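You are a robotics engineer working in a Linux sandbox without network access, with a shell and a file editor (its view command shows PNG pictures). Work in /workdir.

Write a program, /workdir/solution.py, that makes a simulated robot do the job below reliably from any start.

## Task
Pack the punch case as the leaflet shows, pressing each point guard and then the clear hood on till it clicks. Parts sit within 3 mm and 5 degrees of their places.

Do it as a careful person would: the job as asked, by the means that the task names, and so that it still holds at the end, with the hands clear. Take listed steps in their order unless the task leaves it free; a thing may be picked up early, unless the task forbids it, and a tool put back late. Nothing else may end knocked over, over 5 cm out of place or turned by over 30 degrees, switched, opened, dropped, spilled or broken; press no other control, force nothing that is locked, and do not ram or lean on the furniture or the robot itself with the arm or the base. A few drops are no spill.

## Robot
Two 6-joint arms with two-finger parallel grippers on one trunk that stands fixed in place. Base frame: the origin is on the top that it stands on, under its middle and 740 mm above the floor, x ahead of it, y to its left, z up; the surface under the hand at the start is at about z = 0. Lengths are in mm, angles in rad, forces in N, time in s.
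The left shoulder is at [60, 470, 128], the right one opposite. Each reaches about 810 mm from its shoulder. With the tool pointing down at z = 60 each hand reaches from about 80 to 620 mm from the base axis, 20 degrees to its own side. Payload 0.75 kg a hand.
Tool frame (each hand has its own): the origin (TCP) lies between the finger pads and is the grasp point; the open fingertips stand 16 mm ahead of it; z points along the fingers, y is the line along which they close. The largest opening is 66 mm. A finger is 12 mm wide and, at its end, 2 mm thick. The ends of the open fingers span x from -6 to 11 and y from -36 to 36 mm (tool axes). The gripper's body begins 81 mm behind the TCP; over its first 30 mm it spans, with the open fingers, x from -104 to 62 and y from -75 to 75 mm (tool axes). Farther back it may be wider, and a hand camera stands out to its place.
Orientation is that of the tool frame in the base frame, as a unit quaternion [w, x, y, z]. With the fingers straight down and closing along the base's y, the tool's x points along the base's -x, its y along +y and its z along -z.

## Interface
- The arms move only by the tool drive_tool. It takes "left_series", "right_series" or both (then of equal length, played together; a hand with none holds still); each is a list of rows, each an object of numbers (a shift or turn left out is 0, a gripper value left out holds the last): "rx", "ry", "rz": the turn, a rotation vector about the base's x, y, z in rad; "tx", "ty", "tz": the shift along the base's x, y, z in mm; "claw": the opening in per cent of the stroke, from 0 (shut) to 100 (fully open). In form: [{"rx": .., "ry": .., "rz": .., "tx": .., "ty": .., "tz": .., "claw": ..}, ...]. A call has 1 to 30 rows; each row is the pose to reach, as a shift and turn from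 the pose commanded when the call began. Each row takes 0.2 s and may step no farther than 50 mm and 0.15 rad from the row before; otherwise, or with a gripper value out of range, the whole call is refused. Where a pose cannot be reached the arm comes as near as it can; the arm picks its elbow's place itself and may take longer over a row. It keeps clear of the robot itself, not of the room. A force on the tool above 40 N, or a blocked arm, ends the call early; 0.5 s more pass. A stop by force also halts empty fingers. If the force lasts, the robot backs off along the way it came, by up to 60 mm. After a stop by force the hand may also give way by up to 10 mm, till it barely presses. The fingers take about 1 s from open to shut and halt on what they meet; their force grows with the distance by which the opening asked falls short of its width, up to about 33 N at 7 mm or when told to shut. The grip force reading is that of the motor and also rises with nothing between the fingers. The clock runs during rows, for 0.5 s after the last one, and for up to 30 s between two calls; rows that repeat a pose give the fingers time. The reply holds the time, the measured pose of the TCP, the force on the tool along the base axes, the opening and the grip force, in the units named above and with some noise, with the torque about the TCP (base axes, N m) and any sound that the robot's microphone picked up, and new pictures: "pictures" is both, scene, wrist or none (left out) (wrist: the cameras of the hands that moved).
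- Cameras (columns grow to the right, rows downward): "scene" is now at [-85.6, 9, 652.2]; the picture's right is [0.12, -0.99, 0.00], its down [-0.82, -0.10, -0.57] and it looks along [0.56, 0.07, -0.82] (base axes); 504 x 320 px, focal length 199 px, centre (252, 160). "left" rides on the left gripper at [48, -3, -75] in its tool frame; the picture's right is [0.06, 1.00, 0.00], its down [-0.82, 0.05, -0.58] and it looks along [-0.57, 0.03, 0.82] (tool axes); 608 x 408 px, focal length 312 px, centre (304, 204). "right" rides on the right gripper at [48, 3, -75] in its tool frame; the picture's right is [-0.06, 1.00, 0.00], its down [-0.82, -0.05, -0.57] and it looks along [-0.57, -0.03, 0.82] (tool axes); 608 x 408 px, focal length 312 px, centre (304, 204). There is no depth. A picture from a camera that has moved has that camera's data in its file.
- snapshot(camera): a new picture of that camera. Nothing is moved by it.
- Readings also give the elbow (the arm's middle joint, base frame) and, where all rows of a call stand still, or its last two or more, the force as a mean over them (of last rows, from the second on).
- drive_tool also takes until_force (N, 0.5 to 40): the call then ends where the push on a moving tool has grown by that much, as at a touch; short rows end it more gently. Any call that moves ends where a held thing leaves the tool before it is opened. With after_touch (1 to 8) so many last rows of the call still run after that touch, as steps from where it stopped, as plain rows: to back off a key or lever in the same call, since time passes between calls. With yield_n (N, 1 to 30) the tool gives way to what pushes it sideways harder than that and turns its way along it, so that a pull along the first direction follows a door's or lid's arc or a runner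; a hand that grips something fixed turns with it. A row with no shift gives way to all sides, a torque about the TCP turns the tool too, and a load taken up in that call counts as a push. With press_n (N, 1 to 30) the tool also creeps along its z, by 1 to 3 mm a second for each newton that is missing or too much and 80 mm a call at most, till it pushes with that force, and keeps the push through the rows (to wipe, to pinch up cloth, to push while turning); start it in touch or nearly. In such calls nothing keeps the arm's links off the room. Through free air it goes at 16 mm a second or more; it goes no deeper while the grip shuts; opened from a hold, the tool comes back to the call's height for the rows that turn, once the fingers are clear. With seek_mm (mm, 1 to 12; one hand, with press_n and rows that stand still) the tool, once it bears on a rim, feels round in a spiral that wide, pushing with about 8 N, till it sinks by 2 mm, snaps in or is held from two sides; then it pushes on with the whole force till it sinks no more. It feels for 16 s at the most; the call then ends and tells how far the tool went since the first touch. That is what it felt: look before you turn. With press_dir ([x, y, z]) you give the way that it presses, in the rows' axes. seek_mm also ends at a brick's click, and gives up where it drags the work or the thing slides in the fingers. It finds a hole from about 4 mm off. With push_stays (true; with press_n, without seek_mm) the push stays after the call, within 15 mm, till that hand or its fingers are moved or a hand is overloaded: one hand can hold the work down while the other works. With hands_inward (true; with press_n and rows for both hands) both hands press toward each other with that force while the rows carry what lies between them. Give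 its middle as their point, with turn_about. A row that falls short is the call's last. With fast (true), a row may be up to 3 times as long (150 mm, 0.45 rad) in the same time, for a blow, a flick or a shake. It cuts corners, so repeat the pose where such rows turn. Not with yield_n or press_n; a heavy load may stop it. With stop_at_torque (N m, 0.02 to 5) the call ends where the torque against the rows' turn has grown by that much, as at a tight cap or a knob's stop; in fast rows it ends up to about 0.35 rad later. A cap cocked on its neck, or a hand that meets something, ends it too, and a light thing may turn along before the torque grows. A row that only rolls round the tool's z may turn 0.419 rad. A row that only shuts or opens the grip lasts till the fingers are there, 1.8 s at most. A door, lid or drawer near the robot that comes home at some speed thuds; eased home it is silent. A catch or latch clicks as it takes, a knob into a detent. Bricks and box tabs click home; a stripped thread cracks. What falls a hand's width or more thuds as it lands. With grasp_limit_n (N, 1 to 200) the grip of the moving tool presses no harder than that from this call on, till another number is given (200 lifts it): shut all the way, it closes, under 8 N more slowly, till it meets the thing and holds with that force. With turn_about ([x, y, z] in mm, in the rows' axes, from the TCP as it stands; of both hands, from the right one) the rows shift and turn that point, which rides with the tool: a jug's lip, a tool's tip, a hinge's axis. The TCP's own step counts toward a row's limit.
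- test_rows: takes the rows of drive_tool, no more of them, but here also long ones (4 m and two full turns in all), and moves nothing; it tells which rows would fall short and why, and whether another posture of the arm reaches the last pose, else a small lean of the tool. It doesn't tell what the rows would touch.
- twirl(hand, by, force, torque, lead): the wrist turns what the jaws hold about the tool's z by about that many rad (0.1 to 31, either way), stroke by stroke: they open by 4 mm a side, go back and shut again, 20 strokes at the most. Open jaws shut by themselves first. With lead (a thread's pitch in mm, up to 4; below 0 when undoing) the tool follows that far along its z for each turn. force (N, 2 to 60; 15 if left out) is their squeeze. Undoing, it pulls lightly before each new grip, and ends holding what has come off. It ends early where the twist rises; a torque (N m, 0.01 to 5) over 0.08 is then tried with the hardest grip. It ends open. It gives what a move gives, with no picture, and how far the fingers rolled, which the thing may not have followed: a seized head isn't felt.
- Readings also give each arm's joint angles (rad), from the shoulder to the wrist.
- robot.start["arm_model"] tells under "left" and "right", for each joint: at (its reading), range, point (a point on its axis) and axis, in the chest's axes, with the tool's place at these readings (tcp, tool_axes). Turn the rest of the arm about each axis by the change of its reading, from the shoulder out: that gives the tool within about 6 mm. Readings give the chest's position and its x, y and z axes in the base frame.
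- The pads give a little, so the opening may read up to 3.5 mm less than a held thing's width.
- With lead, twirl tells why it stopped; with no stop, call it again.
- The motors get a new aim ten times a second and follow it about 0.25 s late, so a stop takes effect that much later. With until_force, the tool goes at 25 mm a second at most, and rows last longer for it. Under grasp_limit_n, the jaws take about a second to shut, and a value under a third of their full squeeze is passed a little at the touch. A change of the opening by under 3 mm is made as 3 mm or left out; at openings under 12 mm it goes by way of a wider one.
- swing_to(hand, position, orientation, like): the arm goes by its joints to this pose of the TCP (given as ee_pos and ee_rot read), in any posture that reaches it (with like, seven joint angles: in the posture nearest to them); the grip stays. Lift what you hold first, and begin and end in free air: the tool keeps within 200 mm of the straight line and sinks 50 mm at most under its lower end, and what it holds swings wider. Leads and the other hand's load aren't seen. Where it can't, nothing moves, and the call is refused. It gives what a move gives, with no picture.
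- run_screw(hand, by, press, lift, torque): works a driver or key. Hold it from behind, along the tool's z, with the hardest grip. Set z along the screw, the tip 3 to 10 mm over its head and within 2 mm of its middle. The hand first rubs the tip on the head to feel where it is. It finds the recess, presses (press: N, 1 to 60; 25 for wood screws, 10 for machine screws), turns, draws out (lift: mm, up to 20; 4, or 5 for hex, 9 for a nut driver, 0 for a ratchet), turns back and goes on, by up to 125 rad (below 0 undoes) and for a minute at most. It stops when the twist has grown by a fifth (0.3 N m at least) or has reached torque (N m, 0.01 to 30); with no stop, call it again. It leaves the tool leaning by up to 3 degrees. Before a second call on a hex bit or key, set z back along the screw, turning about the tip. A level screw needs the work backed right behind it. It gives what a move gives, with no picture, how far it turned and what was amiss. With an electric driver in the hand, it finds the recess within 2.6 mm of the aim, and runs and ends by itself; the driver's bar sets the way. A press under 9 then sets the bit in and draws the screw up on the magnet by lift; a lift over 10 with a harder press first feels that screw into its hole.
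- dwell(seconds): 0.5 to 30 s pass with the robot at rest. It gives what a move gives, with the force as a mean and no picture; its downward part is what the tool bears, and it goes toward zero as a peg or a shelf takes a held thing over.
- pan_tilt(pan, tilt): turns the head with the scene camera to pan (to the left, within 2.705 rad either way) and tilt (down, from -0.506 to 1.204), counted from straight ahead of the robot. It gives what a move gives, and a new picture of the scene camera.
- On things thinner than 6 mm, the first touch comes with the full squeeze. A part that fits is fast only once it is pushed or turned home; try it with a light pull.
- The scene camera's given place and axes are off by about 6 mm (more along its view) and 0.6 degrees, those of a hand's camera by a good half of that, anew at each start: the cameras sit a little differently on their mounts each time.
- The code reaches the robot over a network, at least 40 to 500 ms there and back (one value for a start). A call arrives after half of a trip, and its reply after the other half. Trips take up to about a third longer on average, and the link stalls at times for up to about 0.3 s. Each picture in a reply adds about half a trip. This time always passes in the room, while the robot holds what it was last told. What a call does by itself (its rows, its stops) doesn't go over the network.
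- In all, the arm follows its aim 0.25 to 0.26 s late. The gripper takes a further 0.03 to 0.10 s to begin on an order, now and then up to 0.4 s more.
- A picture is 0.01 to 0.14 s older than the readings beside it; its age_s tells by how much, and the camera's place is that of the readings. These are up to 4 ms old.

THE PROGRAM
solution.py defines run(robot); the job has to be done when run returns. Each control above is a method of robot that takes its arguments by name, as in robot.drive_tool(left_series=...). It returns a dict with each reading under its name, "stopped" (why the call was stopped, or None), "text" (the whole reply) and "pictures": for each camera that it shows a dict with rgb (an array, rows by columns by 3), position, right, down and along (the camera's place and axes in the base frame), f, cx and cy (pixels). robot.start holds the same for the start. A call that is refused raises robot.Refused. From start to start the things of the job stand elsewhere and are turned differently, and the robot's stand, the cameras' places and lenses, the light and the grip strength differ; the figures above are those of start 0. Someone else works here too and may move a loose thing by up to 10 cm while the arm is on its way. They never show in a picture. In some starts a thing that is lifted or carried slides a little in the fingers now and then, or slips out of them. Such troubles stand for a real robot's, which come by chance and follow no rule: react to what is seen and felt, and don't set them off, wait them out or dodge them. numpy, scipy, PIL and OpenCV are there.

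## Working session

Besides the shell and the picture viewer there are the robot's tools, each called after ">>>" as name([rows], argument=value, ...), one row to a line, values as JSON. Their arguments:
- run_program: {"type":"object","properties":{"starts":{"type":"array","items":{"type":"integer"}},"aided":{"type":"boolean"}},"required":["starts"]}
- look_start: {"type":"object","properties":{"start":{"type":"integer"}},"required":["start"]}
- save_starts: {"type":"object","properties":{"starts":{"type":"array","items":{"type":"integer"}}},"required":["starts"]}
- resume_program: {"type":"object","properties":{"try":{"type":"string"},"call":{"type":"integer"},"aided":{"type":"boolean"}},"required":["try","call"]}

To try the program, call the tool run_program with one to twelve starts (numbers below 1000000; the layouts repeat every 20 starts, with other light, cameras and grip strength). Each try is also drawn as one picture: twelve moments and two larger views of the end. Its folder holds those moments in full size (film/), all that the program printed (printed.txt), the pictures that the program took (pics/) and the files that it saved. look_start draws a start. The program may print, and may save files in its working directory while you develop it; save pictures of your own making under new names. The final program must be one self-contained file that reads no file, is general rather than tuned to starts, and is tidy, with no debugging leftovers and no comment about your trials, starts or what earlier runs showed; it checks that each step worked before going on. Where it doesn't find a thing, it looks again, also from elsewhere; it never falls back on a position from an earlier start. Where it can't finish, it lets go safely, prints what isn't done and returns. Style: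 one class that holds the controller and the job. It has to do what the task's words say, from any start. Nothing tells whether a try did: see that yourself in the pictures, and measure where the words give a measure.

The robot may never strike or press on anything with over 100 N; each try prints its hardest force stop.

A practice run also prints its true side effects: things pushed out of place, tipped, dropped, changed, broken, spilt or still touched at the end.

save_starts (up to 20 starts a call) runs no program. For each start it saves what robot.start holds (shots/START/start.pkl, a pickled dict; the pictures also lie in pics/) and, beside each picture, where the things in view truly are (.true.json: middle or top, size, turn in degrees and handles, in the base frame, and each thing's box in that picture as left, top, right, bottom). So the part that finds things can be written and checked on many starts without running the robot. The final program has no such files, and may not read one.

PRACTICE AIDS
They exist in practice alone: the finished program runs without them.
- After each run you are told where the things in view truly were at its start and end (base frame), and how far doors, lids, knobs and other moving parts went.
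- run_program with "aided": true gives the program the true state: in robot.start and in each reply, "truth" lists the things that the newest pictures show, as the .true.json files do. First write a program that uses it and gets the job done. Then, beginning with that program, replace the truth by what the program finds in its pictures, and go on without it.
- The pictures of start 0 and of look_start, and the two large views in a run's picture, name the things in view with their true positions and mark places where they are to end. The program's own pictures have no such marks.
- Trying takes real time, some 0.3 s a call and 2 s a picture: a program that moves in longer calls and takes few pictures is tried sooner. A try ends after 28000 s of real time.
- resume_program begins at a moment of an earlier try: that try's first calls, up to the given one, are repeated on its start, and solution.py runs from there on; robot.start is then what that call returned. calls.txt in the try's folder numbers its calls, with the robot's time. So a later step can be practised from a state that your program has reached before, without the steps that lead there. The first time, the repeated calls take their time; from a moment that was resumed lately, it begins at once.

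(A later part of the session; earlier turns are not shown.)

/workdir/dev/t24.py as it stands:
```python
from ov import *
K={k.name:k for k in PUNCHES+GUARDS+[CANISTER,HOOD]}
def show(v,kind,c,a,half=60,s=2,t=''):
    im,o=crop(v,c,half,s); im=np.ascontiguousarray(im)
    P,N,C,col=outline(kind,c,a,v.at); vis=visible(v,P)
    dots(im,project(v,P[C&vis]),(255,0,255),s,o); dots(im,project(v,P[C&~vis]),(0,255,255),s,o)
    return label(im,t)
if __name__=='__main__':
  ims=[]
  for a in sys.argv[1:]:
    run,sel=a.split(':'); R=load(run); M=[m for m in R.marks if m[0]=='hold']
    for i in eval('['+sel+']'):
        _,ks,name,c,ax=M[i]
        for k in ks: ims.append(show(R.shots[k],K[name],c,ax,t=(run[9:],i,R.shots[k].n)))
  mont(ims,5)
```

```bash
cd /workdir; cat src/o_stock.py src/p_hands.py
```

```text
    # ------------------------------------------------------------ knowing what lies where

    def take_stock(self):
        """Looks over the whole table and finds the leaflet, the hood and every part anew."""
        self.views = []
        for arm in self.arms:
            self.park(self.other(arm))
            self.survey(arm, 8)
        self.park(self.arms[1])
        self.leaflet = find_leaflet(self.views)
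        if len(self.done) >= LAST and self.find_in(LAST, self.views):
            self.hood = None
            return
        self.hood, self.loose = None, []
        for index, slot in enumerate(SLOTS[:LAST]):
            views = views_of(slot.centre + (slot.kind in PUNCHES) * 12 * UP, self.views, self.scenery(), 6)
            if index not in self.packed or not self.still_there(self.packed[index], views, *self.packed.values()):
                if slot.on is None or slot.on in self.packed:
                    self.find_in(index, views)
                if index not in self.packed:
                    self.done.discard(index)
        self.hood = find_hood(self.views, self.leaflet, self.scenery())
        self.loose = find_parts(self.views, self.scenery())

    def find_in(self, index, views):
        """Books the slot's thing as packed, be it not yet pressed home, if the pictures show it there."""
        slot = SLOTS[index]
        self.packed.pop(index, None)
        blockers = self.scenery(*self.packed.values(), self.hood) if index == LAST else self.scenery()
        found = [fit_pose(new_thing(slot.kind, slot.centre + height * UP, slot.axes), views,
                          spread_of(1.5, [1, 1, 3]), (3, 2, 1.5, 1), blockers) for height in (0, 4, 8)]
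        thing = max(found, key=lambda thing: thing.support)
        self.found_in = thing
        if thing.support > 0.4 and norm((thing.centre - slot.centre)[:2]) < 3 and angle(thing.axes[:, 2], UP) < 5 * DEG:
            self.packed[index] = thing
        return index in self.packed

    def still_there(self, thing, views, *without):
        """False if the pictures show the thing's place without it."""
        check = fit_pose(Bag(**vars(thing)), views, spread_of(2, 1), (2.5, 1.5), self.scenery(thing, *without))
        return check.sought < 14 or check.support > 0.25

    def inspect(self, part):
        """Looks closely at a loose part: what it is, how it lies, and which end is its top."""
        options, views = rests(PUNCHES, 0, 90) if part.kind in PUNCHES else rests([part.kind], 0, 55, 90), []
        for _ in range(5):
            dark, shown = hollowness(part, views, self.scenery(part))
            want = np.where(shown < 1.5, 1.0, 0.25) * (not part.facing)

            def merit(ways):
                ends = (np.clip(ways @ part.axes[:, 2:] * [-1, 1], 0, 0.8) ** 2 * want).max(1) + 0.02
                return (ends if want.any() else norm(ways[:, :2])) * (0.2 + freshness(ways, part.centre, views))

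            view = self.look_at(self.arms, part, (120, 200), merit)
            if not view:
                break
            views.append(view)
            seen = identify(part.centre + part.kind.pieces[0][2] * part.axes[:, 2], options,
                            views + views_of(part.centre, self.views, self.scenery(part), 3), self.scenery(part))
            if not seen or not self.still_there(seen, [view], part):
                raise Lost(f"the {part.kind.name} is not where it was")
            part.kind, part.centre, part.axes, part.support, part.views = seen.kind, seen.centre, seen.axes, seen.support, views
            if self.tell_facing(part, views):
                return
        raise Stuck(f"cannot tell how the {part.kind.name} lies")

    def inspect_hood(self):
        """Looks at the loose hood from three sides."""
        hood, views = self.hood, []
        if not hood:
            raise Lost("the hood is not to be seen")
        for _ in range(3):
            self.look_round(hood, views)
        seen = hood_near(hood.centre, lengthwise(hood), lies(hood), views, self.scenery(hood))
        if not seen:
            raise Lost("the hood is not where it was")
        hood.centre, hood.support, hood.views = seen.centre, seen.support, views
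        hood.axes = seen.axes @ rot_y(np.pi * (seen.axes[:, 2] @ hood.axes[:, 2] < 0))
        return hood

    def tell_facing(self, part, views):
        """Turns the part's z towards its closed end. False if the pictures leave that open."""
        if part.kind in PUNCHES:
            return True
        dark, shown = hollowness(part, views, self.scenery(part))
        hollow = np.where(shown > 1, (dark > 0.6) * 1.0 - (dark < 0.15), 0)
        if shown.min() > 1 and abs(dark[0] - dark[1]) > 0.2:
            hollow = dark
        self.facing_seen = (dark, shown)
        if hollow[1] > hollow[0]:
            part.axes = part.axes @ rot_y(np.pi)
        part.facing = hollow[0] != hollow[1] or (part.kind is CANISTER and shown.min() > 1)
        return part.facing


    # ------------------------------------------------------------ planning moves

    def chance(self, shape):
        """After setbacks choices are partly left to chance, so that another way gets tried."""
        return self.random.normal(0, min(self.setbacks, 3), shape)

    def choices(self, thing, pose, *without):
        """For both arms and every hold, how well the hand can have the thing at this pose."""
        solids = self.scenery(thing, *without) + out_of_bounds(self.world)
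        return [stances(arm, pose, holds, solids, 0, self.chance) for arm in self.arms for holds in holds_of(thing.kind)]

    def free_spots(self, thing, count, along=np.zeros(3)):
        """Level places on the board or the table with much room for the thing, which reaches so far along."""
        reach = (HOOD.size[0] if thing.kind is HOOD else thing.kind.half) + 14
        spots = np.stack(grid(np.arange(-210, 121, 10.0), np.arange(-350, 351, 10.0), [0.0]), -1)
        line = np.linspace(-1, 1, 7 if along.any() else 1)[:, None] * along
        heights = ground(spots[:, None] + (line[:, None] + reach * heading(np.arange(8) * np.pi / 4)).reshape(-1, 3))
        spots[:, 2] = heights.max(1)
        room = np.min([gap_to(solid, spots[:, None] + line + height * UP).min(1) for height in (8, 70)
                       for solid in off_floor(self.scenery(thing)) + out_of_bounds(self.world)], 0)
        worth = np.minimum(room, reach + 55) - 0.04 * norm(spots[:, :2]) + 0.5 * spots[:, 2]
        able, chosen = (np.ptp(heights, axis=1) == 0) & (room > reach + 8), []
        while able.any() and len(chosen) < count:
            chosen.append(spots[able][worth[able].argmax()])
            able &= norm(spots - chosen[-1]) > 110
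        return chosen

    def resting_places(self, thing):
        """Free places where the thing may be stood or laid down."""
        kind, turns = thing.kind, rot_z(np.arange(8) * np.pi / 4)
        if kind is HOOD:
            return [Bag(centre=spot + kind.half * UP, axes=axes) for axes in turns[:4]
                    for spot in self.free_spots(thing, 3, 85 * axes[:, 1])]
        ways = [(np.eye(3), kind.half)] + [(axes @ rot_y(np.pi / 2), kind.radius) for axes in turns]
        return [Bag(centre=spot + height * UP, axes=axes) for spot in self.free_spots(thing, 5) for axes, height in ways]

    def plan(self, thing, slot, *without):
        """The next move for a thing: to its slot, or else to a place from which it is better taken."""
        here, there = self.choices(thing, thing, *without), self.choices(thing, lowest_pose(slot), *without)
        best = best_move(here, there)
        if best:
            best.to = slot
        if (best and best.worth > 14) or max(some.worth.max() for some in here) == -np.inf:
            return best
        for place in self.resting_places(thing):
            between = self.choices(thing, place, *without)
            first, second = best_move(here, between), best_move(between, there)
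            if first:
                both = (first.worth, second.worth if second else -60)
                first.to, first.worth = place, 0.7 * min(both) + 0.3 * max(both) - 12 + 4 * place.axes[2, 2]
                best = first if not best or first.worth > best.worth else best
        return best

    def target(self, arm, places):
        """The best pose at one of these places for the thing as it now sits in the fingers; or None."""
        holds = Bag(centre=arm.hold.centre[None], axes=arm.hold.axes[None], width=arm.hold.width,
                    rolls=holds_of(arm.held.kind)[0].rolls)
        solids = self.scenery() + out_of_bounds(self.world)
        ways = [(stances(arm, lowest_pose(place), holds, solids, 2, self.chance), place) for place in places]
        ways = [(way.worth[0] - 0.01 * norm(place.centre - arm.held.centre), way, place) for way, place in ways]
        worth, way, place = max(ways, key=lambda row: row[0], default=(-np.inf, None, None))
        return Bag(centre=place.centre.copy(), axes=way.axes[0]) if worth > -np.inf else None

    # ------------------------------------------------------------ taking and putting

    def hover(self, arm, tcp, axes, **options):
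        """Travels to a pose of the tool; the other arm leaves first if it is close to there."""
        goal, other = joints_for(arm, tcp, axes), self.other(arm)
        if joint_room(goal) < -0.08:
            raise Stuck("out of reach")
        if self.room(arm, goal, solids=arm_solids(true_arm(other, other.q), STROKE))[0] < 35:
            self.park(other)
        self.travel(arm, goal, **options)

    def take(self, thing, move):
        """Grips the thing and lifts it."""
        arm, hold, roll = move.arm, move.hold, thing.axes.T @ move.axes
        pads = hold.centre + thing.kind.grip_at * hold.axes[:, 2]
        tcp, axes = tool_for(thing.centre, thing.axes @ roll, hold.centre, hold.axes)
        rise = max(top_of(thing) + 26 - tcp[2], 28)
        self.hover(arm, tcp + rise * way_out(axes), axes, opening=hold.width + 24, pictures="wrist")
        view = self.view_from(arm)
        if not self.still_there(thing, [view]):
            raise Lost(f"the {thing.kind.name} is not where it was")
        fit_pose(thing, thing.views + [view], rest_spread(thing), (1.5, 1), self.scenery(thing))
        tcp, axes = tool_for(thing.centre, thing.axes @ roll, hold.centre, hold.axes)
        self.slide(arm, tcp + 0.7 * rise * way_out(axes), axes, opening=hold.width + GAPE + 4 * (thing.kind is HOOD))
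        self.settle(arm, tcp + 0.7 * rise * way_out(axes), axes, pads, 1.5, 3, 2 * DEG)
        self.slide(arm, tcp + 3 * way_out(axes), axes)
        self.settle(arm, tcp, axes, pads, 0.8, 0.7, 1.2 * DEG if thing.kind is HOOD else 2 * DEG)
        self.grip(arm, 0)
        self.grip(arm, 0)
        if not -3.6 < arm.opening - hold.width < 1:
            raise Lost(f"the fingers did not close on the {thing.kind.name}")
        now, was = true_arm(arm, arm.q), thing.centre
        squared = np.array([0, 1, 0] if abs(hold.axes[1, 2]) > 0.5 else [1, 0, 1])
        arm.held, arm.hold = thing, Bag(centre=(was - now.tcp) @ now.axes * [1, 0, 1], width=hold.width,
                                        axes=align(hold.axes[:, 2], thing.axes[:, 2] @ now.axes * squared) @ hold.axes)
        self.slide(arm, now.tcp + 40 * UP, now.axes, pictures="wrist")
        self.glance(arm)
        risen = (self.in_hand(arm).centre - was)[2]
        if risen < 6:
            self.let_go(arm)
            raise Lost(f"the {thing.kind.name} slid through the fingers")
        if risen < 30:
            self.slide(arm, now.tcp + (78 - risen) * UP, now.axes)

    def see_hold(self, arm, views):
        """Measures how the thing sits in the fingers, from pictures taken in the present pose."""
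        thing, now = self.in_hand(arm), true_arm(arm, arm.q)
        kind, pivot = thing.kind, now.tcp + now.axes @ [PAD_MIDDLE, 0, 10]
        if arm.opening < 3:
            raise Lost(f"the {kind.name} has slipped out")
        open_views = [Bag(**{**vars(view), "clear": arm.lens.clear}) if view.arm is arm and kind is not HOOD else view
                      for view in views]

        def score(centres, axes):
            edges = evidence(kind, centres, axes, open_views)[0]
            return edges / 100 if kind is HOOD else edges / 32 + cover(kind, centres, axes, open_views)

        def fitted(centre, axes, slack):
            spread = spread_of([0.7, 2 * slack, 0.7], [0.7 * slack, 0.5, 0.7 * slack], now.axes)
            return fit_pose(Bag(**{**vars(thing), "centre": centre, "axes": axes}), views, spread,
                            (3, 2, 1.5, 1)[slack == 1:], self.scenery(thing, *self.packed.values() if kind is HOOD else ()))

        swings = np.arange(-40, 41, 5) * (0.4 if kind is HOOD else 1) * DEG
        aside, down, swing = grid(np.arange(-14, 14.1, 2), np.arange(-10, min(kind.half + 6, 41), 2), swings)
        level = unit(cross(now.axes[:, 1], UP))
        shifts = aside[:, None] * level + down[:, None] * cross(now.axes[:, 1], level)
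        swings = turn(swing[:, None] * now.axes[:, 1])
        centres = pivot + apply(swings, thing.centre - pivot + shifts)
        k = (score(centres, swings @ thing.axes) - 0.004 * norm(shifts) - 0.1 * np.abs(swing)).argmax()
        poses = [fitted(thing.centre, thing.axes, 1), fitted(thing.centre, thing.axes, 3),
                 fitted(centres[k], swings[k] @ thing.axes, 3)]
        scores = score(np.array([pose.centre for pose in poses]), np.array([pose.axes for pose in poses]))
        scores += np.array([pose.support * pose.sought for pose in poses]) / (poses[0].sought + 20)
        scores -= np.array([0, 0.2, 0.35]) / len(views) ** 1.5
        best = poses[scores.argmax()]
        self.seen_hold = (poses, scores, thing.centre.copy(), thing.axes.copy())
        if len(views) > 1 or best is not poses[0]:
            arm.hold.centre, arm.hold.axes = (best.centre - now.tcp) @ now.axes, now.axes.T @ best.axes

    def glance(self, arm):
        """Checks the hold in the hand's picture of the last reply."""
        self.see_hold(arm, [self.view_from(arm)])

    def watch(self, arm):
        """Measures the hold in pictures from its own hand and, from across the fingers, from the other."""
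        thing, across = self.in_hand(arm), true_arm(arm, arm.q).axes[:, 1]
        points = skin(thing)
        points = np.repeat(points, np.where(points[:, 2] < thing.centre[2] - 2, 4, 1), 0)
        side = self.look_at([self.other(arm)], thing, (230, 340) if thing.kind is HOOD else (150, 300),
                            lambda ways: 0.05 + (ways @ across) ** 2, 26, points)
        views = [self.picture(arm)] + ([side] if side else [])
        self.see_hold(arm, views)
        return views

    def dip(self, arm, q, depth):
        """The step of the shoulder, which moves most smoothly, that lowers the tool by the depth."""
        return np.eye(6)[1] * depth / -jacobian(arm.hand, q)[2, 1]

    def lower(self, arm, depth):
        self.follow(arm, np.linspace(arm.q, arm.q + self.dip(arm, arm.q, depth), int(abs(depth) / 2.5) + 2)[1:], free=False)

    def over(self, arm, target, height):
        """The tool's pose that holds the thing at this height over its target."""
        return tool_for(target.centre + height * UP, target.axes, arm.hold.centre, arm.hold.axes)

    def height(self, arm, target):
        return self.in_hand(arm).centre[2] - target.centre[2]

    def sink(self, arm, target, heights):
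        """Lowers the held thing through these heights over its target, till something bears it."""
        for height in heights:
            self.slide(arm, *self.over(arm, target, height), step=3, free=False)
            if self.height(arm, target) > height + 2.5:
                break

    def set_down(self, arm, place=None):
        """Puts the held thing down on this level place, or on another if that suits the hold no longer."""
        target = (place and self.target(arm, [place])) or self.target(arm, self.resting_places(arm.held))
        if not target:
            raise Stuck(f"no place to put the {arm.held.kind.name} down")
        self.hover(arm, *self.over(arm, target, 35))
        self.watch(arm)
        self.slide(arm, *self.over(arm, target, 8))
        self.settle(arm, *self.over(arm, target, 5), arm.hold.centre, 2, 1, (0.7 if arm.held.kind is HOOD else 1.2) * DEG)
        self.lower(arm, self.height(arm, target) + 1.5)
        self.let_go(arm)

    def insert(self, arm, slot):
        """Brings the held thing into its slot from above, as far as it goes freely."""
        thing, under, target = arm.held, self.packed.get(slot.on), self.target(arm, [slot])
        if not target:
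            raise Stuck(f"the {thing.kind.name} sits badly in the fingers")
        self.hover(arm, *self.over(arm, target, slot.free + 32), pictures="wrist")
        self.glance(arm)
        if slot.free > slot.entry:
            self.watch(arm)
            self.slide(arm, *self.over(arm, target, slot.free + 14))
            self.settle(arm, *self.over(arm, target, slot.free + 12), arm.hold.centre, 1.2, 3, 0.7 * DEG)
        for aside in (0, 0, 1.4, -1.4, 2.6, -2.6):
            self.slide(arm, *self.over(arm, target, slot.entry + 7))
            views = self.watch(arm)
            if under:
                fit_pose(under, views, spread_of([1, 1, 1], [0.7, 0.7, 0.3]), (2, 1.5, 1), self.scenery(under))
            middle = under.centre + under.kind.half * under.axes[:, 2] if under else slot.centre
            target.centre[:2] = (middle + aside * cross(true_arm(arm, arm.q).axes[:, 1], UP))[:2]
            q = joints_for(arm, *self.over(arm, target, slot.entry))
            above = true_arm(arm, q - self.dip(arm, q, 3))
            foot = arm.hold.centre - thing.kind.half * arm.hold.axes[:, 2]
            self.settle(arm, above.tcp, above.axes, foot, 0.35, 1.2, 0.35 * DEG if thing.kind is HOOD else 1 * DEG)
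            self.lower(arm, self.height(arm, target) - slot.entry + 8)
            if self.height(arm, target) < slot.entry - 4:
                self.sink(arm, target, slot.steps)
                return self.let_go(arm)
            self.lower(arm, -9)
        raise Stuck(f"the {thing.kind.name} does not go in")

    def let_go(self, arm):
        """Opens the fingers a little and draws them up."""
        thing, now = self.in_hand(arm), true_arm(arm, arm.q)
        self.follow(arm, arm.q, free=False)
        self.grip(arm, arm.hold.width + GAPE)
        arm.held = None
        self.slide(arm, now.tcp + max(top_of(thing) + 30 - now.tcp[2], 30) * way_out(now.axes), now.axes)

    def touch(self, point, depth):
        """Lowers shut fingertips onto a point and aims them this far below it. Returns the arm."""
        arm = min(self.arms, key=lambda arm: norm(true_arm(arm, arm.q).shoulder - point))
        away = point - true_arm(arm, arm.q).shoulder
        for lean in np.arange(0, 25, 4) * DEG:
            axes = tool_axes(np.arctan2(away[1], away[0]), lean)
            tcp = point - axes @ FINGERTIP
            if joints_for(arm, tcp, axes)[2] > 1.15:
                break
        self.hover(arm, tcp + 28 * UP, axes, opening=2)
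        self.slide(arm, tcp + 7 * UP, axes)
        self.settle(arm, tcp + 5 * UP, axes, FINGERTIP, 0.8, 1.5, 2 * DEG)
        self.lower(arm, self.fingertip(arm)[2] - point[2] + depth)
        return arm

    def fingertip(self, arm, point=FINGERTIP):
        now = true_arm(arm, arm.q)
        return now.tcp + now.axes @ point

    def rise(self, arm, height):
        now = true_arm(arm, arm.q)
        self.slide(arm, now.tcp + height * way_out(now.axes), now.axes)

    def press(self, thing, most):
        """Presses on a thing's top, harder and harder, till it clicks or the force is this much."""
        arm, clicks = self.touch(thing.centre + thing.kind.half * thing.axes[:, 2], 1), self.clicks
        touching, give = arm.aim, self.push(arm, arm.q, FINGERTIP, -UP)
        for force in range(6, most + 1, 5):
            aim = touching + force * give
            going = self.drive([(arm, np.vstack([np.linspace(arm.aim, aim, 5)[1:], [aim] * 3]))])
            if self.clicks > clicks or not going:
                break
        self.drive([(arm, np.linspace(arm.aim, touching - self.dip(arm, arm.q, 3), 7)[1:])])
        self.rise(arm, 35)
```

```bash
cd /workdir; cat src/r_hood.py src/t_job.py src/z_run.py; cat dev/harness.py dev/x_all.py; cat build.sh tr.sh
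```

```text
    # ------------------------------------------------------------ standing the hood up

    def upright_hood(self):
        """Finds the hood, and rolls it over till it stands on its open side."""
        for _ in range(7):
            hood = self.inspect_hood()
            if not hood.facing:
                hood.axes = hood.axes @ rot_y(0 if self.closed_on_top(hood) else np.pi)
                hood.facing = True
            if hood.axes[2, 2] > 0.9:
                return hood
            self.roll_hood(hood)
        raise Stuck("the hood cannot be stood up")

    def closed_on_top(self, hood):
        """Whether the hood's z points to its closed side: felt if it stands, else judged by eye."""
        if lies(hood):
            return self.judge_side(hood)
        top = hood.centre + HOOD.half * UP
        arm = self.touch(top, 8)
        closed = self.fingertip(arm)[2] > top[2] - 4
        self.rise(arm, 40)
        return closed == (hood.axes[2, 2] > 0)

    def judge_side(self, hood):
        return True

    def rate_roll(self, hood, legs, lean, tip_over):
        """How much room both arms have on the hood's way, the last leg left out, and as they come and go."""
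        rows, ends = np.vstack(legs)[::3], np.array([legs[0][0], legs[-1][-1]])
        solids, least = self.scenery(hood) + out_of_bounds(self.world), np.inf
        for arm in self.arms:
            q = np.vstack([joints_for(arm, *end_hold(arm.hand, some, lean, tip_over, out))
                           for some, out in ((rows, 0), (ends, 0), (ends, 18), (ends + [0, 0, 55, 0, 0], 18))])
            least = min(least, 120 * joint_room(q).min())
            if least > 0:
                least = min(least, self.room(arm, q, self.balls(arm, SPREAD), solids).min())
        return least

    def plan_roll(self, hood):
        """The best way to roll the hood a quarter turn towards upright, or else to carry it where that can be done."""
        level, others = rot_z(lengthwise(hood)), off_floor(self.scenery(hood))
        rolls = [-np.sign(hood.axes[:, 2] @ level[:, 0]) * np.pi / 2] if lies(hood) else [np.pi / 2, -np.pi / 2]
        balls, plans = held_balls(HOOD, np.zeros(3), level.T @ hood.axes), []
        for roll in rolls + [0.0]:
            for x, y in zip(*grid((85.0, 100.0), (0.0, -30.0, 30.0))):
                legs = hood_way(hood, np.array([x, y, BOARD_TOP]), roll)
                rows = np.vstack(legs[2:])[::3]
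                middles = rows[:, None, :3] + balls[:, :3] @ back(rot_z(rows[:, 3]) @ rot_y(rows[:, 4]))
                room = min((gap_to(solid, middles) - balls[:, 3]).min() for solid in others)
                for lean, middle in zip(*grid(np.array([35, 45, 55]) * DEG, np.arange(-30, 31, 15) * DEG)):
                    least = min(room, self.rate_roll(hood, legs, lean, middle - roll / 2))
                    worth = min(least, 16) - 12 * (roll == 0) - 0.02 * abs(y) - 3 * abs(middle) - 6 * abs(lean - 45 * DEG)
                    if least > 3:
                        plans.append(Bag(worth=worth + self.chance(()), spot=np.array([x, y, BOARD_TOP]), roll=roll,
                                         lean=lean, tip_over=middle - roll / 2))
        if not plans:
            raise Stuck("no room to take the hood by its ends")
        return max(plans, key=lambda plan: plan.worth)

    def both(self, plan, rows, out, forces):
        """Takes both hands along rows of the hood's way, squeezing with these forces."""
        aims, forces = [], np.interp(np.arange(len(rows) + 4), [0, len(rows)], forces)
        for arm in self.arms:
            path = joints_for(arm, *end_hold(arm.hand, rows, plan.lean, plan.tip_over, out))
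            inward = SIDE[arm.hand] * rot_z(rows[:, 3])[..., 1]
            pushes = np.array([self.push(arm, q, LEADING_TIP, way) for q, way in zip(path, inward)])
            aims.append((arm, self.leads(arm, path)[0] + forces[:, None] * pushes[[0, *range(len(rows)), -1, -1, -1]]))
        if not self.drive(aims):
            raise Stuck(self.trouble)
        return [self.fingertip(arm, LEADING_TIP) for arm in self.arms]

    def roll_hood(self, hood):
        """Takes the hood by its ends, between the fingertips of both hands, and rolls it."""
        plan, views = self.plan_roll(hood), list(hood.views)

        def by_ends(arm, row, out, up):
            return [pose[0] for pose in end_hold(arm.hand, row[None] + [0, 0, up, 0, 0], plan.lean, plan.tip_over, out)]

        for arm in self.arms:
            self.hover(arm, *by_ends(arm, hood_way(hood, plan.spot, 0)[0][0], 18, 55), opening=SPREAD, pictures="wrist")
            views.append(self.view_from(arm))
        if not self.still_there(hood, views[-2:]):
            raise Lost("the hood is not where it was")
        fit_pose(hood, views, rest_spread(hood), (2, 1.5), self.scenery(hood))
        legs = hood_way(hood, plan.spot, plan.roll)
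        first, last = legs[0][0], legs[-1][-1] - [0, 0, 2.5, 0, 0]
        for arm in self.arms:
            self.slide(arm, *by_ends(arm, first, 14, 2))
            self.settle(arm, *by_ends(arm, first, 7, 0), LEADING_TIP, 1.5, 1.5, 1.5 * DEG)
        self.both(plan, np.array([first] * 6), np.linspace(6, 0, 6)[:, None], (0, 0))
        tips = self.both(plan, np.array([first] * 8), 0, (0, SQUEEZE))
        for leg in legs[:-1]:
            if abs(norm(tips[0] - tips[1]) - 2 * HOOD.size[1]) > 7:
                self.both(plan, leg[[0] * 6], np.linspace(0, 16, 6)[:, None], (SQUEEZE / 2, 0))
                raise Lost("the hood is not between the hands")
            tips = self.both(plan, leg, 0, (SQUEEZE, SQUEEZE))
        last[2] -= np.mean(tips, 0)[2] - legs[-1][0, 2]
        self.both(plan, np.linspace(legs[-1][0], last, 6), 0, (SQUEEZE, SQUEEZE))
        self.both(plan, np.array([last] * 6), 0, (SQUEEZE, 0))
        self.both(plan, np.array([last] * 8), np.linspace(1, 18, 8)[:, None], (0, 0))
        hood.centre, hood.axes = legs[-1][-1, :3], rot_y(plan.roll) @ rot_z(-first[3]) @ hood.axes
        hood.facing = lies(hood)
        for arm in self.arms:
            self.slide(arm, *by_ends(arm, last, 18, 55))

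    # ------------------------------------------------------------ the job

    def next_part(self, kind):
        """The loose part of this kind that is best taken, looked at closely."""
        def ease(part):
            return max(-20, *(some.worth.max() for some in self.choices(part, part))) + 20 * part.support

        looked = []
        while True:
            parts = [part for part in self.loose if part.kind is kind]
            doubtful = [part for part in self.loose if kind in PUNCHES and part.kind in PUNCHES
                        and not any(part is other for other in looked)]
            if not parts and not doubtful:
                raise Lost(f"no {kind.name} is to be seen")
            part = max(parts, key=ease) if parts else min(doubtful, key=lambda part: part.support)
            self.inspect(part)
            looked.append(part)
            if part.kind is kind:
                return part

    def make_room(self, thing, slot):
        """Moves the neighbour out of the way that keeps the hands from a thing."""
        near = [other for other in [self.hood, *self.loose] if other and other is not thing]
        near.sort(key=lambda other: gap_to(solids_of(other)[0], thing.centre))
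        other = next((other for other in near[:3] if self.plan(thing, slot, other)), near[0] if near else None)
        if other is None:
            raise Stuck(f"no way to take the {thing.kind.name}")
        if other is self.hood:
            self.upright_hood()
        else:
            self.inspect(other)
        here, moves = self.choices(other, other), []
        for place in self.resting_places(other):
            move = best_move(here, self.choices(other, place))
            if move and norm(place.centre - thing.centre) > 130:
                moves.append((move.worth + 0.2 * min(self.elbow_room(other, place), 120), move, place))
        if not moves:
            raise Stuck(f"no way to move the {other.kind.name} aside")
        _, move, place = max(moves, key=lambda row: row[0])
        self.take(other, move)
        self.set_down(move.arm, place)

    def elbow_room(self, thing, place):
        """How far the thing would be, at this place, from the case and the other loose parts."""
        solid = solids_of(new_thing(thing.kind, place.centre, place.axes))[0]
        return gap_to(solid, np.vstack([HOLES, *(part.centre for part in self.loose if part is not thing)])).min()

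    def check(self, index):
        """Looks at a slot from two sides and returns the thing in it."""
        slot, views = SLOTS[index], []
        for _ in range(4):
            self.look_round(self.packed.get(index) or new_thing(slot.kind, slot.centre, slot.axes), views)
            if len(views) > 1 and self.find_in(index, views):
                return self.packed[index]
        raise Lost(f"the {slot.kind.name} is not in its place")

    def fill(self, index):
        """Gets a slot's part into it, by way of other places where it can't go there at once."""
        slot, clicks = SLOTS[index], self.clicks
        for _ in range(6):
            if index in self.packed:
                break
            thing = self.upright_hood() if index == LAST else self.next_part(slot.kind)
            move = self.plan(thing, slot)
            if not move:
                self.make_room(thing, slot)
                continue
            self.take(thing, move)
            if move.to is not slot:
                self.set_down(move.arm, move.to)
                continue
            clicks = self.clicks
            self.insert(move.arm, slot)
            self.loose = [other for other in self.loose if other is not thing]
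            self.packed[index], self.hood = thing, None if index == LAST else self.hood
        for attempt in range(3):
            proud = (self.check(index).centre - slot.centre)[2]
            clicked = self.clicks > clicks or (attempt > 0 and proud < 0.2)
            if proud < 2 and (clicked or not slot.snaps):
                return self.done.add(index)
            if attempt < 2:
                self.press(self.packed[index], 31 if slot.snaps else 11)
        raise Stuck(f"the {slot.kind.name} does not go home")

    def come_clear(self, arm):
        """Backs a hand out of whatever it was doing, and puts down what it still holds."""
        if arm.held and arm.opening < 3:
            arm.held = None
        if not arm.held:
            self.grip(arm, arm.opening + GAPE)
        if self.room(arm, arm.q)[0] < 20:
            self.rise(arm, 45 + (SLOTS[LAST].free if arm.held and arm.held.kind is HOOD else 0))
        if arm.held:
            self.set_down(arm)

    def let_down(self, arm):
        """Lowers what the hand holds where it is, till something bears it, and lets go."""
        for _ in range(40):
            before = self.fingertip(arm)[2]
            self.lower(arm, 8)
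            if self.fingertip(arm)[2] > before - 4:
                break
        self.let_go(arm)

    def recover(self):
        """Frees both hands after a setback."""
        for arm in sorted(self.arms, key=lambda arm: bool(arm.held)):
            for step in (self.come_clear, self.come_clear, self.let_down):
                try:
                    step(arm) if arm.held or step == self.come_clear else None
                    break
                except self.troubles as trouble:
                    print(f"while freeing the {arm.hand} hand: {trouble}")

    def pack(self):
        """Fills the slots in the leaflet's order. After a setback it frees the hands and looks anew."""
        known = False
        while len(self.done) < len(SLOTS) and self.setbacks <= PATIENCE:
            try:
                if not self.world.origin.any():
                    self.find_world()
                if not known:
                    self.take_stock()
                known = True
                self.fill(min(set(range(len(SLOTS))) - self.done))
                self.setbacks = 0
            except self.troubles as trouble:
                print(f"setback: {trouble}")
                self.setbacks, known = self.setbacks + 1, False
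                self.recover()
        for arm in self.arms:
            try:
                self.park(arm)
            except self.troubles as trouble:
                print(f"the {arm.hand} arm stays where it is: {trouble}")
        missing = [slot.kind.name for index, slot in enumerate(SLOTS) if index not in self.done]
        print("not done: " + ", ".join(missing) if missing else "the case is packed")


def run(robot):
    Packer(robot).pack()

# ---- development harness
import sys, pickle, time, traceback, builtins
np.set_printoptions(precision=2, suppress=True, linewidth=170)
class Tap:
    def __init__(s, robot):
        s._r = robot; s.start = robot.start; s.Refused = robot.Refused; s.log = [('start', {}, robot.start)]; s.n = 0
    def __getattr__(s, name):
        def call(**k):
            t = time.time(); r = getattr(s._r, name)(**k); s.n += 1
            e = {a: b for a, b in r.items() if a != 'pictures'}; e['_dt'] = time.time() - t
            if name == 'pan_tilt': e['pictures'] = r['pictures']
            s.log.append((name, {}, e))
            if r.get('stopped'): say('STOPPED', r['stopped'])
            for l in r.get('text', '').split('\n'):
                if l and not l.startswith(('left', 'right', 'clock', 'chest', 'head', 'stop', 'picture', 'truth', 'hardest')): say('TEXT', l[:160])
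            return r
        return call
LOG = open('trace.txt', 'w'); TAP = [None]
def say(*a):
    builtins.print(TAP[0].n if TAP[0] else 0, *a, file=LOG, flush=True)
def slim(v):
    d = dict(vars(v)); d.pop('rgb', None); d.pop('clear', None); d.pop('rings', None); d['hand'] = d.pop('arm').hand; return Bag(**d)
class Dev(Packer):
    def __init__(s, robot):
        TAP[0] = Tap(robot); s.shots = []; s.marks = []
        super().__init__(TAP[0])
    def view_from(s, arm):
        v = super().view_from(arm); v.raw = s.reply['pictures'][arm.hand]['rgb']; v.n = s.robot.n
        v.fit = arm.fit.copy(); v.truth = s.reply.get('truth'); s.shots.append(v)
        at, ax = true_camera(arm, arm.q)
        say('view', len(s.shots) - 1, arm.hand, v.located, v.agreement, 'off %.2f deg' % np.degrees(norm(turn_of(v.axes @ ax.T))), v.at - at)
        return v
    def dump(s):
        arms = [Bag(**{k: x for k, x in vars(a).items() if k not in ('sights',)}) for a in s.arms]
        pickle.dump(Bag(log=s.robot.log, shots=[slim(v) for v in s.shots], arms=arms, world=s.world, marks=s.marks), open('log.pkl', 'wb'))
def run(robot):
    p = Dev(robot); t = time.time(); c = time.process_time()
    try: experiment(p)
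    except Exception: say(traceback.format_exc()); builtins.print(traceback.format_exc()[-150:])
    finally: p.dump(); say('real %.0f cpu %.0f' % (time.time() - t, time.process_time() - c))
def wrap(name, after=None):
    base = getattr(Packer, name)
    def f(s, *a, **k):
        r = base(s, *a, **k)
        if after: after(s, r, *a, **k)
        return r
    setattr(Dev, name, f)
def tilt(ax): return np.degrees(angle(ax[:, 2], UP))
def _hold(s, r, arm, views):
    poses, scores, c0, a0 = s.seen_hold; T = true_arm(arm, arm.q).axes; t = poses[scores.argmax()]
    say('hold n%d' % len(views), scores, 'd %s turn %s sup %.2f/%d' % (((t.centre - c0) @ T).round(1), np.degrees(turn_of(align(a0[:, 2], t.axes[:, 2])) @ T).round(1), t.support, t.sought), 'open', arm.opening)
    t = s.in_hand(arm); s.marks.append(('hold', [k for k, v in enumerate(s.shots) if any(v is w for w in views)], t.kind.name, t.centre.copy(), t.axes.copy()))
wrap('see_hold', _hold)
def _settle(s, r, arm, tcp, axes, point=np.zeros(3), *a, **k):
    now = true_arm(arm, arm.q); say('settle %.2f' % r, tcp + axes @ point - now.tcp - now.axes @ point)
wrap('settle', _settle)
def _lower(s, r, arm, depth, **k):
    if not arm.held: return
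    t = s.in_hand(arm); say('lower %.1f foot' % depth, t.centre - t.kind.half * t.axes[:, 2], 'tilt %.1f' % tilt(t.axes), 'F', s.reply[arm.hand + '_ft_force'])
wrap('lower', _lower)
wrap('tell_facing', lambda s, r, part, views: part.kind not in PUNCHES and say('facing', r, *s.facing_seen))
wrap('inspect', lambda s, r, part: say('inspected', part.kind.name, part.centre, part.axes[:, 2], '%.2f' % part.support))
wrap('grip', lambda s, r, arm, o, **k: o is not None and say('grip', o, '->', arm.opening, s.reply[arm.hand + '_grasp_force']))
def say_move(s, m, part, goal, *w):
    say('MOVE', part.kind.name, m and '%s w%.0f lean %.0f wd %.0f %s' % (m.arm.hand, m.worth, np.degrees(np.arctan2(m.hold.axes[0, 2], -m.hold.axes[2, 2])), m.hold.width, 'direct' if m.to is goal else ('via', m.to.centre, m.to.axes[:, 2])))
wrap('plan', say_move)
def _sink(s, r, arm, place, heights):
    t = s.in_hand(arm); say('sunk', t.centre - place.centre, 'tilt %.1f' % tilt(t.axes), s.reply[arm.hand + '_ft_force'])
wrap('sink', _sink)
def _in(s, r, index, views):
    t = s.found_in; say('IN', index, index in s.packed, t.centre - SLOTS[index].centre, 'tilt %.1f sup %.2f/%d' % (tilt(t.axes), t.support, t.sought))
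wrap('find_in', _in)
def _stock(s, r):
    for t in [s.leaflet, s.hood] + s.loose: say('stock', t and (t.kind.name + ' %s %s %.2f' % (t.centre.round(), t.axes[:, 2].round(1), t.support)))
wrap('take_stock', _stock)
def _drive(s, r, aims, *a, **k):
    s.robot.log[-1][2]['_aims'] = [a.aim.copy() for a in s.arms]
    if sys._getframe(2).f_code.co_name == 'press':
        arm = aims[0][0]; now = true_arm(arm, arm.q); say('  tip', now.tcp + now.axes @ FINGERTIP, s.reply[arm.hand + '_ft_force'], 'lag', (1000 * (arm.aim - arm.q - droop(arm.hand, arm.q) - arm.sag)).round())
wrap('drive', _drive)

wrap('inspect_hood', lambda s, r: say('hood', r.centre, r.axes[:, 2], 'yaw %.1f sup %.2f' % (np.degrees(lengthwise(r)), r.support)))
wrap('closed_on_top', lambda s, r, h: say('closed', r))
wrap('plan_roll', lambda s, r, h: say('ROLL w%.0f' % r.worth, r.spot, np.degrees([r.roll, r.lean, r.tip_over])))
wrap('both', lambda s, r, plan, rows, out, f: say('both', f, rows[-1], *r, 'gap %.1f' % norm(r[0] - r[1]), s.reply['left_ft_force'], s.reply['right_ft_force']))
wrap('touch', lambda s, r, point, d: say('touch', point, d, s.fingertip(r)))
def _fill(s, index):
    say('=== slot', index); Packer.fill(s, index)
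Dev.fill = _fill
def _recover(s):
    say('SETBACK', traceback.format_exc().strip().split('\n')[-1], [f.name for f in traceback.extract_tb(sys.exc_info()[2]) if f.name not in ('f', '_fill')][1:]); Packer.recover(s)
Dev.recover = _recover
def print(*a):
    say('PRINT', *a); builtins.print(*a)
def experiment(p):
    p.pack()
#!/bin/bash
# build.sh [experiment]: with an experiment, the development harness is added
cd /workdir
if [ -n "$1" ]; then cat src/[a-y]_*.py dev/harness.py dev/$1.py > solution.py; else cat src/*.py > solution.py; fi
python3 -m py_compile solution.py && wc -l solution.py
#!/bin/bash
# tr.sh RUN FROM TO : trace lines between two call numbers, squeezed
awk -v a=$2 -v b=$3 '$1 ~ /^[0-9]+$/ && $1>=a && $1<=b' /workdir/runs/$1/trace.txt | grep -v -E "${4:- view }" | sed -e 's/  */ /g; s/\[ /[/g; s/ \]/]/g' | cut -c1-170
```

```bash
cd /workdir; cat dev/t21.py; cat dev/off.py; cat dev/t44.py; ls v/*.pkl; cat truth.txt | head -60
```

```text
from ov import *
import os
def world_of(run):
    R=load(run); p=Packer.__new__(Packer); p.random=np.random.default_rng(0); p.world=R.world; p.arms=R.arms; p.packed={}; p.loose=[]; p.leaflet=p.hood=None; p.views=R.shots
    for a in p.arms: a.q=PARKED.copy(); a.held=None
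    f=f'/workdir/v/{run}.pkl'; kinds=PUNCHES+GUARDS+[CANISTER,HOOD,LEAFLET]
    if not os.path.exists(f):
        p.leaflet=find_leaflet(p.views); p.hood=find_hood(p.views,p.leaflet); L=find_parts(p.views,p.scenery())
        pickle.dump([(t.kind.name,t.centre,t.axes,t.support) for t in [p.leaflet,p.hood]+L],open(f,'wb'))
    T=[]
    for n,c,a,s in pickle.load(open(f,'rb')):
        T.append(new_thing([k for k in kinds if k.name==n][0],c,a)); T[-1].support=s
    p.leaflet,p.hood,p.loose=T[0],T[1],[t for t in T[2:] if t.support>.5]
    return p,R
def lean(m): return np.degrees(np.arctan2(m.hold.axes[0,2],-m.hold.axes[2,2]))
if __name__=='__main__':
  for run in sys.argv[1:]:
    p,R=world_of(run); print(run,'foot',p.world.origin,'hood',p.hood.centre)
    for k,s in enumerate(SLOTS):
        c=[t for t in p.loose if t.kind is s.kind]
        if not c: print(' missing',s.kind.name); continue
        part=c[0]; flat=abs(part.axes[2,2])<.9; out=''
        for flip in ((0,1) if flat and part.kind in GUARDS else (0,)):
            if flip: part.axes=part.axes@rot_y(np.pi)
            t=time.time(); m=p.plan(part,s)
            out+=' | %s %.1fs'%(m and '%s w%.0f l%.0f d%.0f %s'%(m.arm.hand[0],m.worth,lean(m),(m.hold.centre+part.kind.grip_at*m.hold.axes[:,2])[2],'direct' if m.to is s else 'via %s %s'%(m.to.centre.astype(int),np.round(m.to.axes[:,2],1))),time.time()-t)
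        if flat or not m or m.worth<20: print('  ',k,part.kind.name[:8],part.centre.astype(int),np.round(part.axes[:,2],1),out)
        p.loose=[t for t in p.loose if t is not part]; p.packed[k]=new_thing(s.kind,s.centre,s.axes)
import sys,glob,pickle,time
import numpy as np
from PIL import Image
np.set_printoptions(precision=2,suppress=True,linewidth=170)
for f in sorted(glob.glob('/workdir/src/[a-l]_*.py')): exec(compile(open(f).read(),f,'exec'))
exec(compile(''.join(open(f).read() for f in sorted(glob.glob('/workdir/src/[m-y]_*.py'))),'cls','exec'))
def load(run):
    d=sorted(glob.glob(f'/workdir/runs/{run}'))[-1];R=pickle.load(open(d+'/log.pkl','rb'));R.dir=d
    for v in R.shots:
        v.arm=R.arms[HANDS.index(v.hand)];v.rgb=cv2.GaussianBlur(v.raw.astype(np.float32)/255,(0,0),.7);v.clear=finger_mask(v.arm,v.opening);v.rings=ring_mask(v)
    for a in R.arms:
        if not hasattr(a,'gain'):a.gain=(BOARD_COLOUR/np.median([c for c in (board_colour(v) for v in R.shots if v.arm is a) if c is not None],0)).astype(np.float32)
    return R
RUNS=[r.split('/')[-1] for r in sorted(glob.glob('/workdir/runs/01[01]_*'))]
from t24 import *
R=load('016_start7'); v=[s for s in R.shots if s.n==176][0]; S=R.shots[:16]
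c=np.array([26.38,382.56,9.68]); ax=frame_of(np.array([.03,-1,0])); spot=np.array([27.,356,10])
V=[v]+views_of(spot,S,FIXTURES,3)
mont([show(w,PUNCHES[2],c,ax,half=110,s=2) for w in V]+[show(s,PUNCHES[2],c,ax,half=110,s=2) for s in R.shots if s.n==177],5)
for kind in PUNCHES:
    C,A=rest_poses(kind,spot,90); ok=can_rest(kind,C,A,FIXTURES); sc=likeness(kind,C,A,V)
    for sgn in (1,-1):
        m=ok&(A[:,1,2]*sgn>0); k=np.flatnonzero(m)[sc[m].argmax()]; t=fit_pose(new_thing(kind,C[k],A[k]),V,spread_of([0.4, 0.4, 10], [4, 4, 0.7]),(4,2.5,1.5,1),FIXTURES)
        print(kind.name,sgn,C[k],A[k,:,2],sc[k].round(2),t.centre,t.support,t.sought, can_rest(kind,t.centre[None],t.axes[None],FIXTURES))
v/010_start1.pkl
v/010_start15.pkl
v/010_start9.pkl
v/011_start0.pkl
v/011_start11.pkl
v/011_start13.pkl
v/011_start14.pkl
v/011_start18.pkl
v/011_start3.pkl
v/011_start8.pkl
v/VV.pkl
v/cal7.pkl
v/parts.pkl
v/poses.pkl
--- 0
   case foot              [290.0, 10.0, 27.0] [220.0, 58.0, 30.0] yaw -90.0 tilt 0 [12.0, 42.0] 
   clear case hood        [395.0, 10.0, 53.0] [213.0, 51.0, 81.0] yaw -90.0 tilt 0 [12.0, 93.0] 
   green point guard      [324.0, -263.0, 24.0] [20.0, 20.0, 23.0] yaw -16.0 tilt 0 [12.0, 35.0] 
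   green point guard      [328.0, -179.0, 24.0] [20.0, 20.0, 23.0] yaw 23.0 tilt 0 [12.0, 35.0] 
   large order punch      [393.0, 242.0, 47.0] [20.0, 20.0, 70.0] yaw -75.0 tilt 0 [12.0, 82.0] 
   large order punch      [407.0, 166.0, 47.0] [20.0, 20.0, 70.0] yaw 115.0 tilt 0 [12.0, 82.0] 
   medium order punch     [264.0, 263.0, 48.0] [17.0, 17.0, 70.0] yaw -90.0 tilt 0 [13.0, 83.0] 
   medium order punch     [316.0, 167.0, 48.0] [17.0, 17.0, 70.0] yaw -90.0 tilt 0 [13.0, 83.0] 
   punch case board       [310.0, 10.0, 11.0] [580.0, 260.0, 22.0] yaw -90.0 tilt 0 [0.0, 22.0] 
   punch case leaflet     [575.0, 10.0, 133.0] [420.0, 193.0, 265.0] yaw -90.0 tilt 0 [0.0, 265.0] 
   red point guard        [154.0, -38.0, 7.0] [14.0, 14.0, 23.0] yaw 150.0 tilt 90 [-1.0, 15.0] 
   silica gel canister    [463.0, -103.0, 20.0] [22.0, 22.0, 48.0] yaw -157.0 tilt 61 [-2.0, 43.0] 
   small order punch      [264.0, 167.0, 48.0] [14.0, 14.0, 70.0] yaw -90.0 tilt 0 [13.0, 83.0] 
   small order punch      [316.0, 215.0, 48.0] [14.0, 14.0, 70.0] yaw -90.0 tilt 0 [13.0, 83.0] 
   yellow point guard     [162.0, -142.0, 8.0] [17.0, 17.0, 23.0] yaw -9.0 tilt 90 [0.0, 17.0] 
   yellow point guard     [398.0, -166.0, 20.0] [17.0, 17.0, 23.0] yaw -96.0 tilt 90 [12.0, 29.0] 
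--- 1
   case foot              [190.0, 10.0, 27.0] [220.0, 58.0, 30.0] yaw -90.0 tilt 0 [12.0, 42.0] 
   clear case hood        [295.0, 10.0, 53.0] [213.0, 51.0, 81.0] yaw -90.0 tilt 0 [12.0, 93.0] 
   green point guard      [249.0, -272.0, 24.0] [20.0, 20.0, 23.0] yaw 18.0 tilt 0 [12.0, 35.0] 
   green point guard      [286.0, -125.0, 24.0] [20.0, 20.0, 23.0] yaw 107.0 tilt 0 [12.0, 35.0] 
   large order punch      [231.0, 292.0, 47.0] [20.0, 20.0, 70.0] yaw -93.0 tilt 0 [12.0, 82.0] 
   large order punch      [338.0, 183.0, 47.0] [20.0, 20.0, 70.0] yaw -39.0 tilt 0 [12.0, 82.0] 
   medium order punch     [164.0, 263.0, 48.0] [17.0, 17.0, 70.0] yaw -90.0 tilt 0 [13.0, 83.0] 
   medium order punch     [216.0, 167.0, 48.0] [17.0, 17.0, 70.0] yaw -90.0 tilt 0 [13.0, 83.0] 
   punch case leaflet     [468.0, -7.0, 133.0] [420.0, 193.0, 265.0] yaw -90.0 tilt 0 [0.0, 265.0] 
   red point guard        [93.0, -342.0, 7.0] [14.0, 14.0, 23.0] yaw -101.0 tilt 90 [-2.0, 16.0] 
   red point guard        [129.0, 138.0, 19.0] [14.0, 14.0, 23.0] yaw 15.0 tilt 90 [12.0, 26.0] 
   silica gel canister    [335.0, -147.0, 36.0] [22.0, 22.0, 48.0] yaw -65.0 tilt 0 [12.0, 60.0] 
   small order punch      [164.0, 167.0, 48.0] [14.0, 14.0, 70.0] yaw -90.0 tilt 0 [13.0, 83.0] 
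   small order punch      [216.0, 215.0, 48.0] [14.0, 14.0, 70.0] yaw -90.0 tilt 0 [13.0, 83.0] 
   yellow point guard     [99.0, -210.0, 20.0] [17.0, 17.0, 23.0] yaw 152.0 tilt 90 [12.0, 29.0] 
   yellow point guard     [217.0, -164.0, 20.0] [17.0, 17.0, 23.0] yaw 17.0 tilt 90 [12.0, 29.0] 
--- 2
   case foot              [290.0, 10.0, 27.0] [220.0, 58.0, 30.0] yaw -90.0 tilt 0 [12.0, 42.0] 
   clear case hood        [395.0, 10.0, 53.0] [213.0, 51.0, 81.0] yaw -90.0 tilt 0 [12.0, 93.0] 
   green point guard      [344.0, -61.0, 24.0] [20.0, 20.0, 23.0] yaw -105.0 tilt 0 [12.0, 35.0] 
   green point guard      [362.0, -255.0, 24.0] [20.0, 20.0, 23.0] yaw -56.0 tilt 0 [12.0, 35.0] 
   large order punch      [375.0, 285.0, 47.0] [20.0, 20.0, 70.0] yaw -121.0 tilt 0 [12.0, 82.0] 
   large order punch      [406.0, 221.0, 47.0] [20.0, 20.0, 70.0] yaw 109.0 tilt 0 [12.0, 82.0] 
   medium order punch     [264.0, 263.0, 48.0] [17.0, 17.0, 70.0] yaw -90.0 tilt 0 [13.0, 83.0] 
   medium order punch     [316.0, 167.0, 48.0] [17.0, 17.0, 70.0] yaw -90.0 tilt 0 [13.0, 83.0] 
   punch case board       [310.0, 10.0, 11.0] [580.0, 260.0, 22.0] yaw -90.0 tilt 0 [0.0, 22.0] 
   red point guard        [195.0, -177.0, 19.0] [14.0, 14.0, 23.0] yaw -167.0 tilt 90 [12.0, 26.0] 
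   red point guard        [252.0, -297.0, 7.0] [14.0, 14.0, 23.0] yaw -55.0 tilt 90 [-3.0, 16.0] 
   silica gel canister    [429.0, -177.0, 36.0] [22.0, 22.0, 48.0] yaw 142.0 tilt 0 [12.0, 60.0] 
   small order punch      [264.0, 167.0, 48.0] [14.0, 14.0, 70.0] yaw -90.0 tilt 0 [13.0, 83.0] 
   small order punch      [316.0, 215.0, 48.0] [14.0, 14.0, 70.0] yaw -90.0 tilt 0 [13.0, 83.0] 
   yellow point guard     [207.0, 73.0, 20.0] [17.0, 17.0, 23.0] yaw -78.0 tilt 90 [12.0, 29.0] 
   yellow point guard     [357.0, -201.0, 20.0] [17.0, 17.0, 23.0] yaw 136.0 tilt 90 [12.0, 29.0] 
--- 3
   case foot              [290.0, 60.0, 27.0] [220.0, 58.0, 30.0] yaw -90.0 tilt 0 [12.0, 42.0] 
   clear case hood        [395.0, 60.0, 53.0] [213.0, 51.0, 81.0] yaw -90.0 tilt 0 [12.0, 93.0] 
   green point guard      [412.0, -247.0, 10.0] [20.0, 20.0, 23.0] yaw 1.0 tilt 90 [-1.0, 21.0] 
   green point guard      [431.0, -132.0, 24.0] [20.0, 20.0, 23.0] yaw 48.0 tilt 0 [12.0, 35.0] 
   large order punch      [358.0, 331.0, 47.0] [20.0, 20.0, 70.0] yaw 100.0 tilt 0 [12.0, 82.0] 
   large order punch      [375.0, 214.0, 47.0] [20.0, 20.0, 70.0] yaw -51.0 tilt 0 [12.0, 82.0] 
   medium order punch     [264.0, 313.0, 48.0] [17.0, 17.0, 70.0] yaw -90.0 tilt 0 [13.0, 83.0] 
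   medium order punch     [316.0, 217.0, 48.0] [17.0, 17.0, 70.0] yaw -90.0 tilt 0 [13.0, 83.0] 
```

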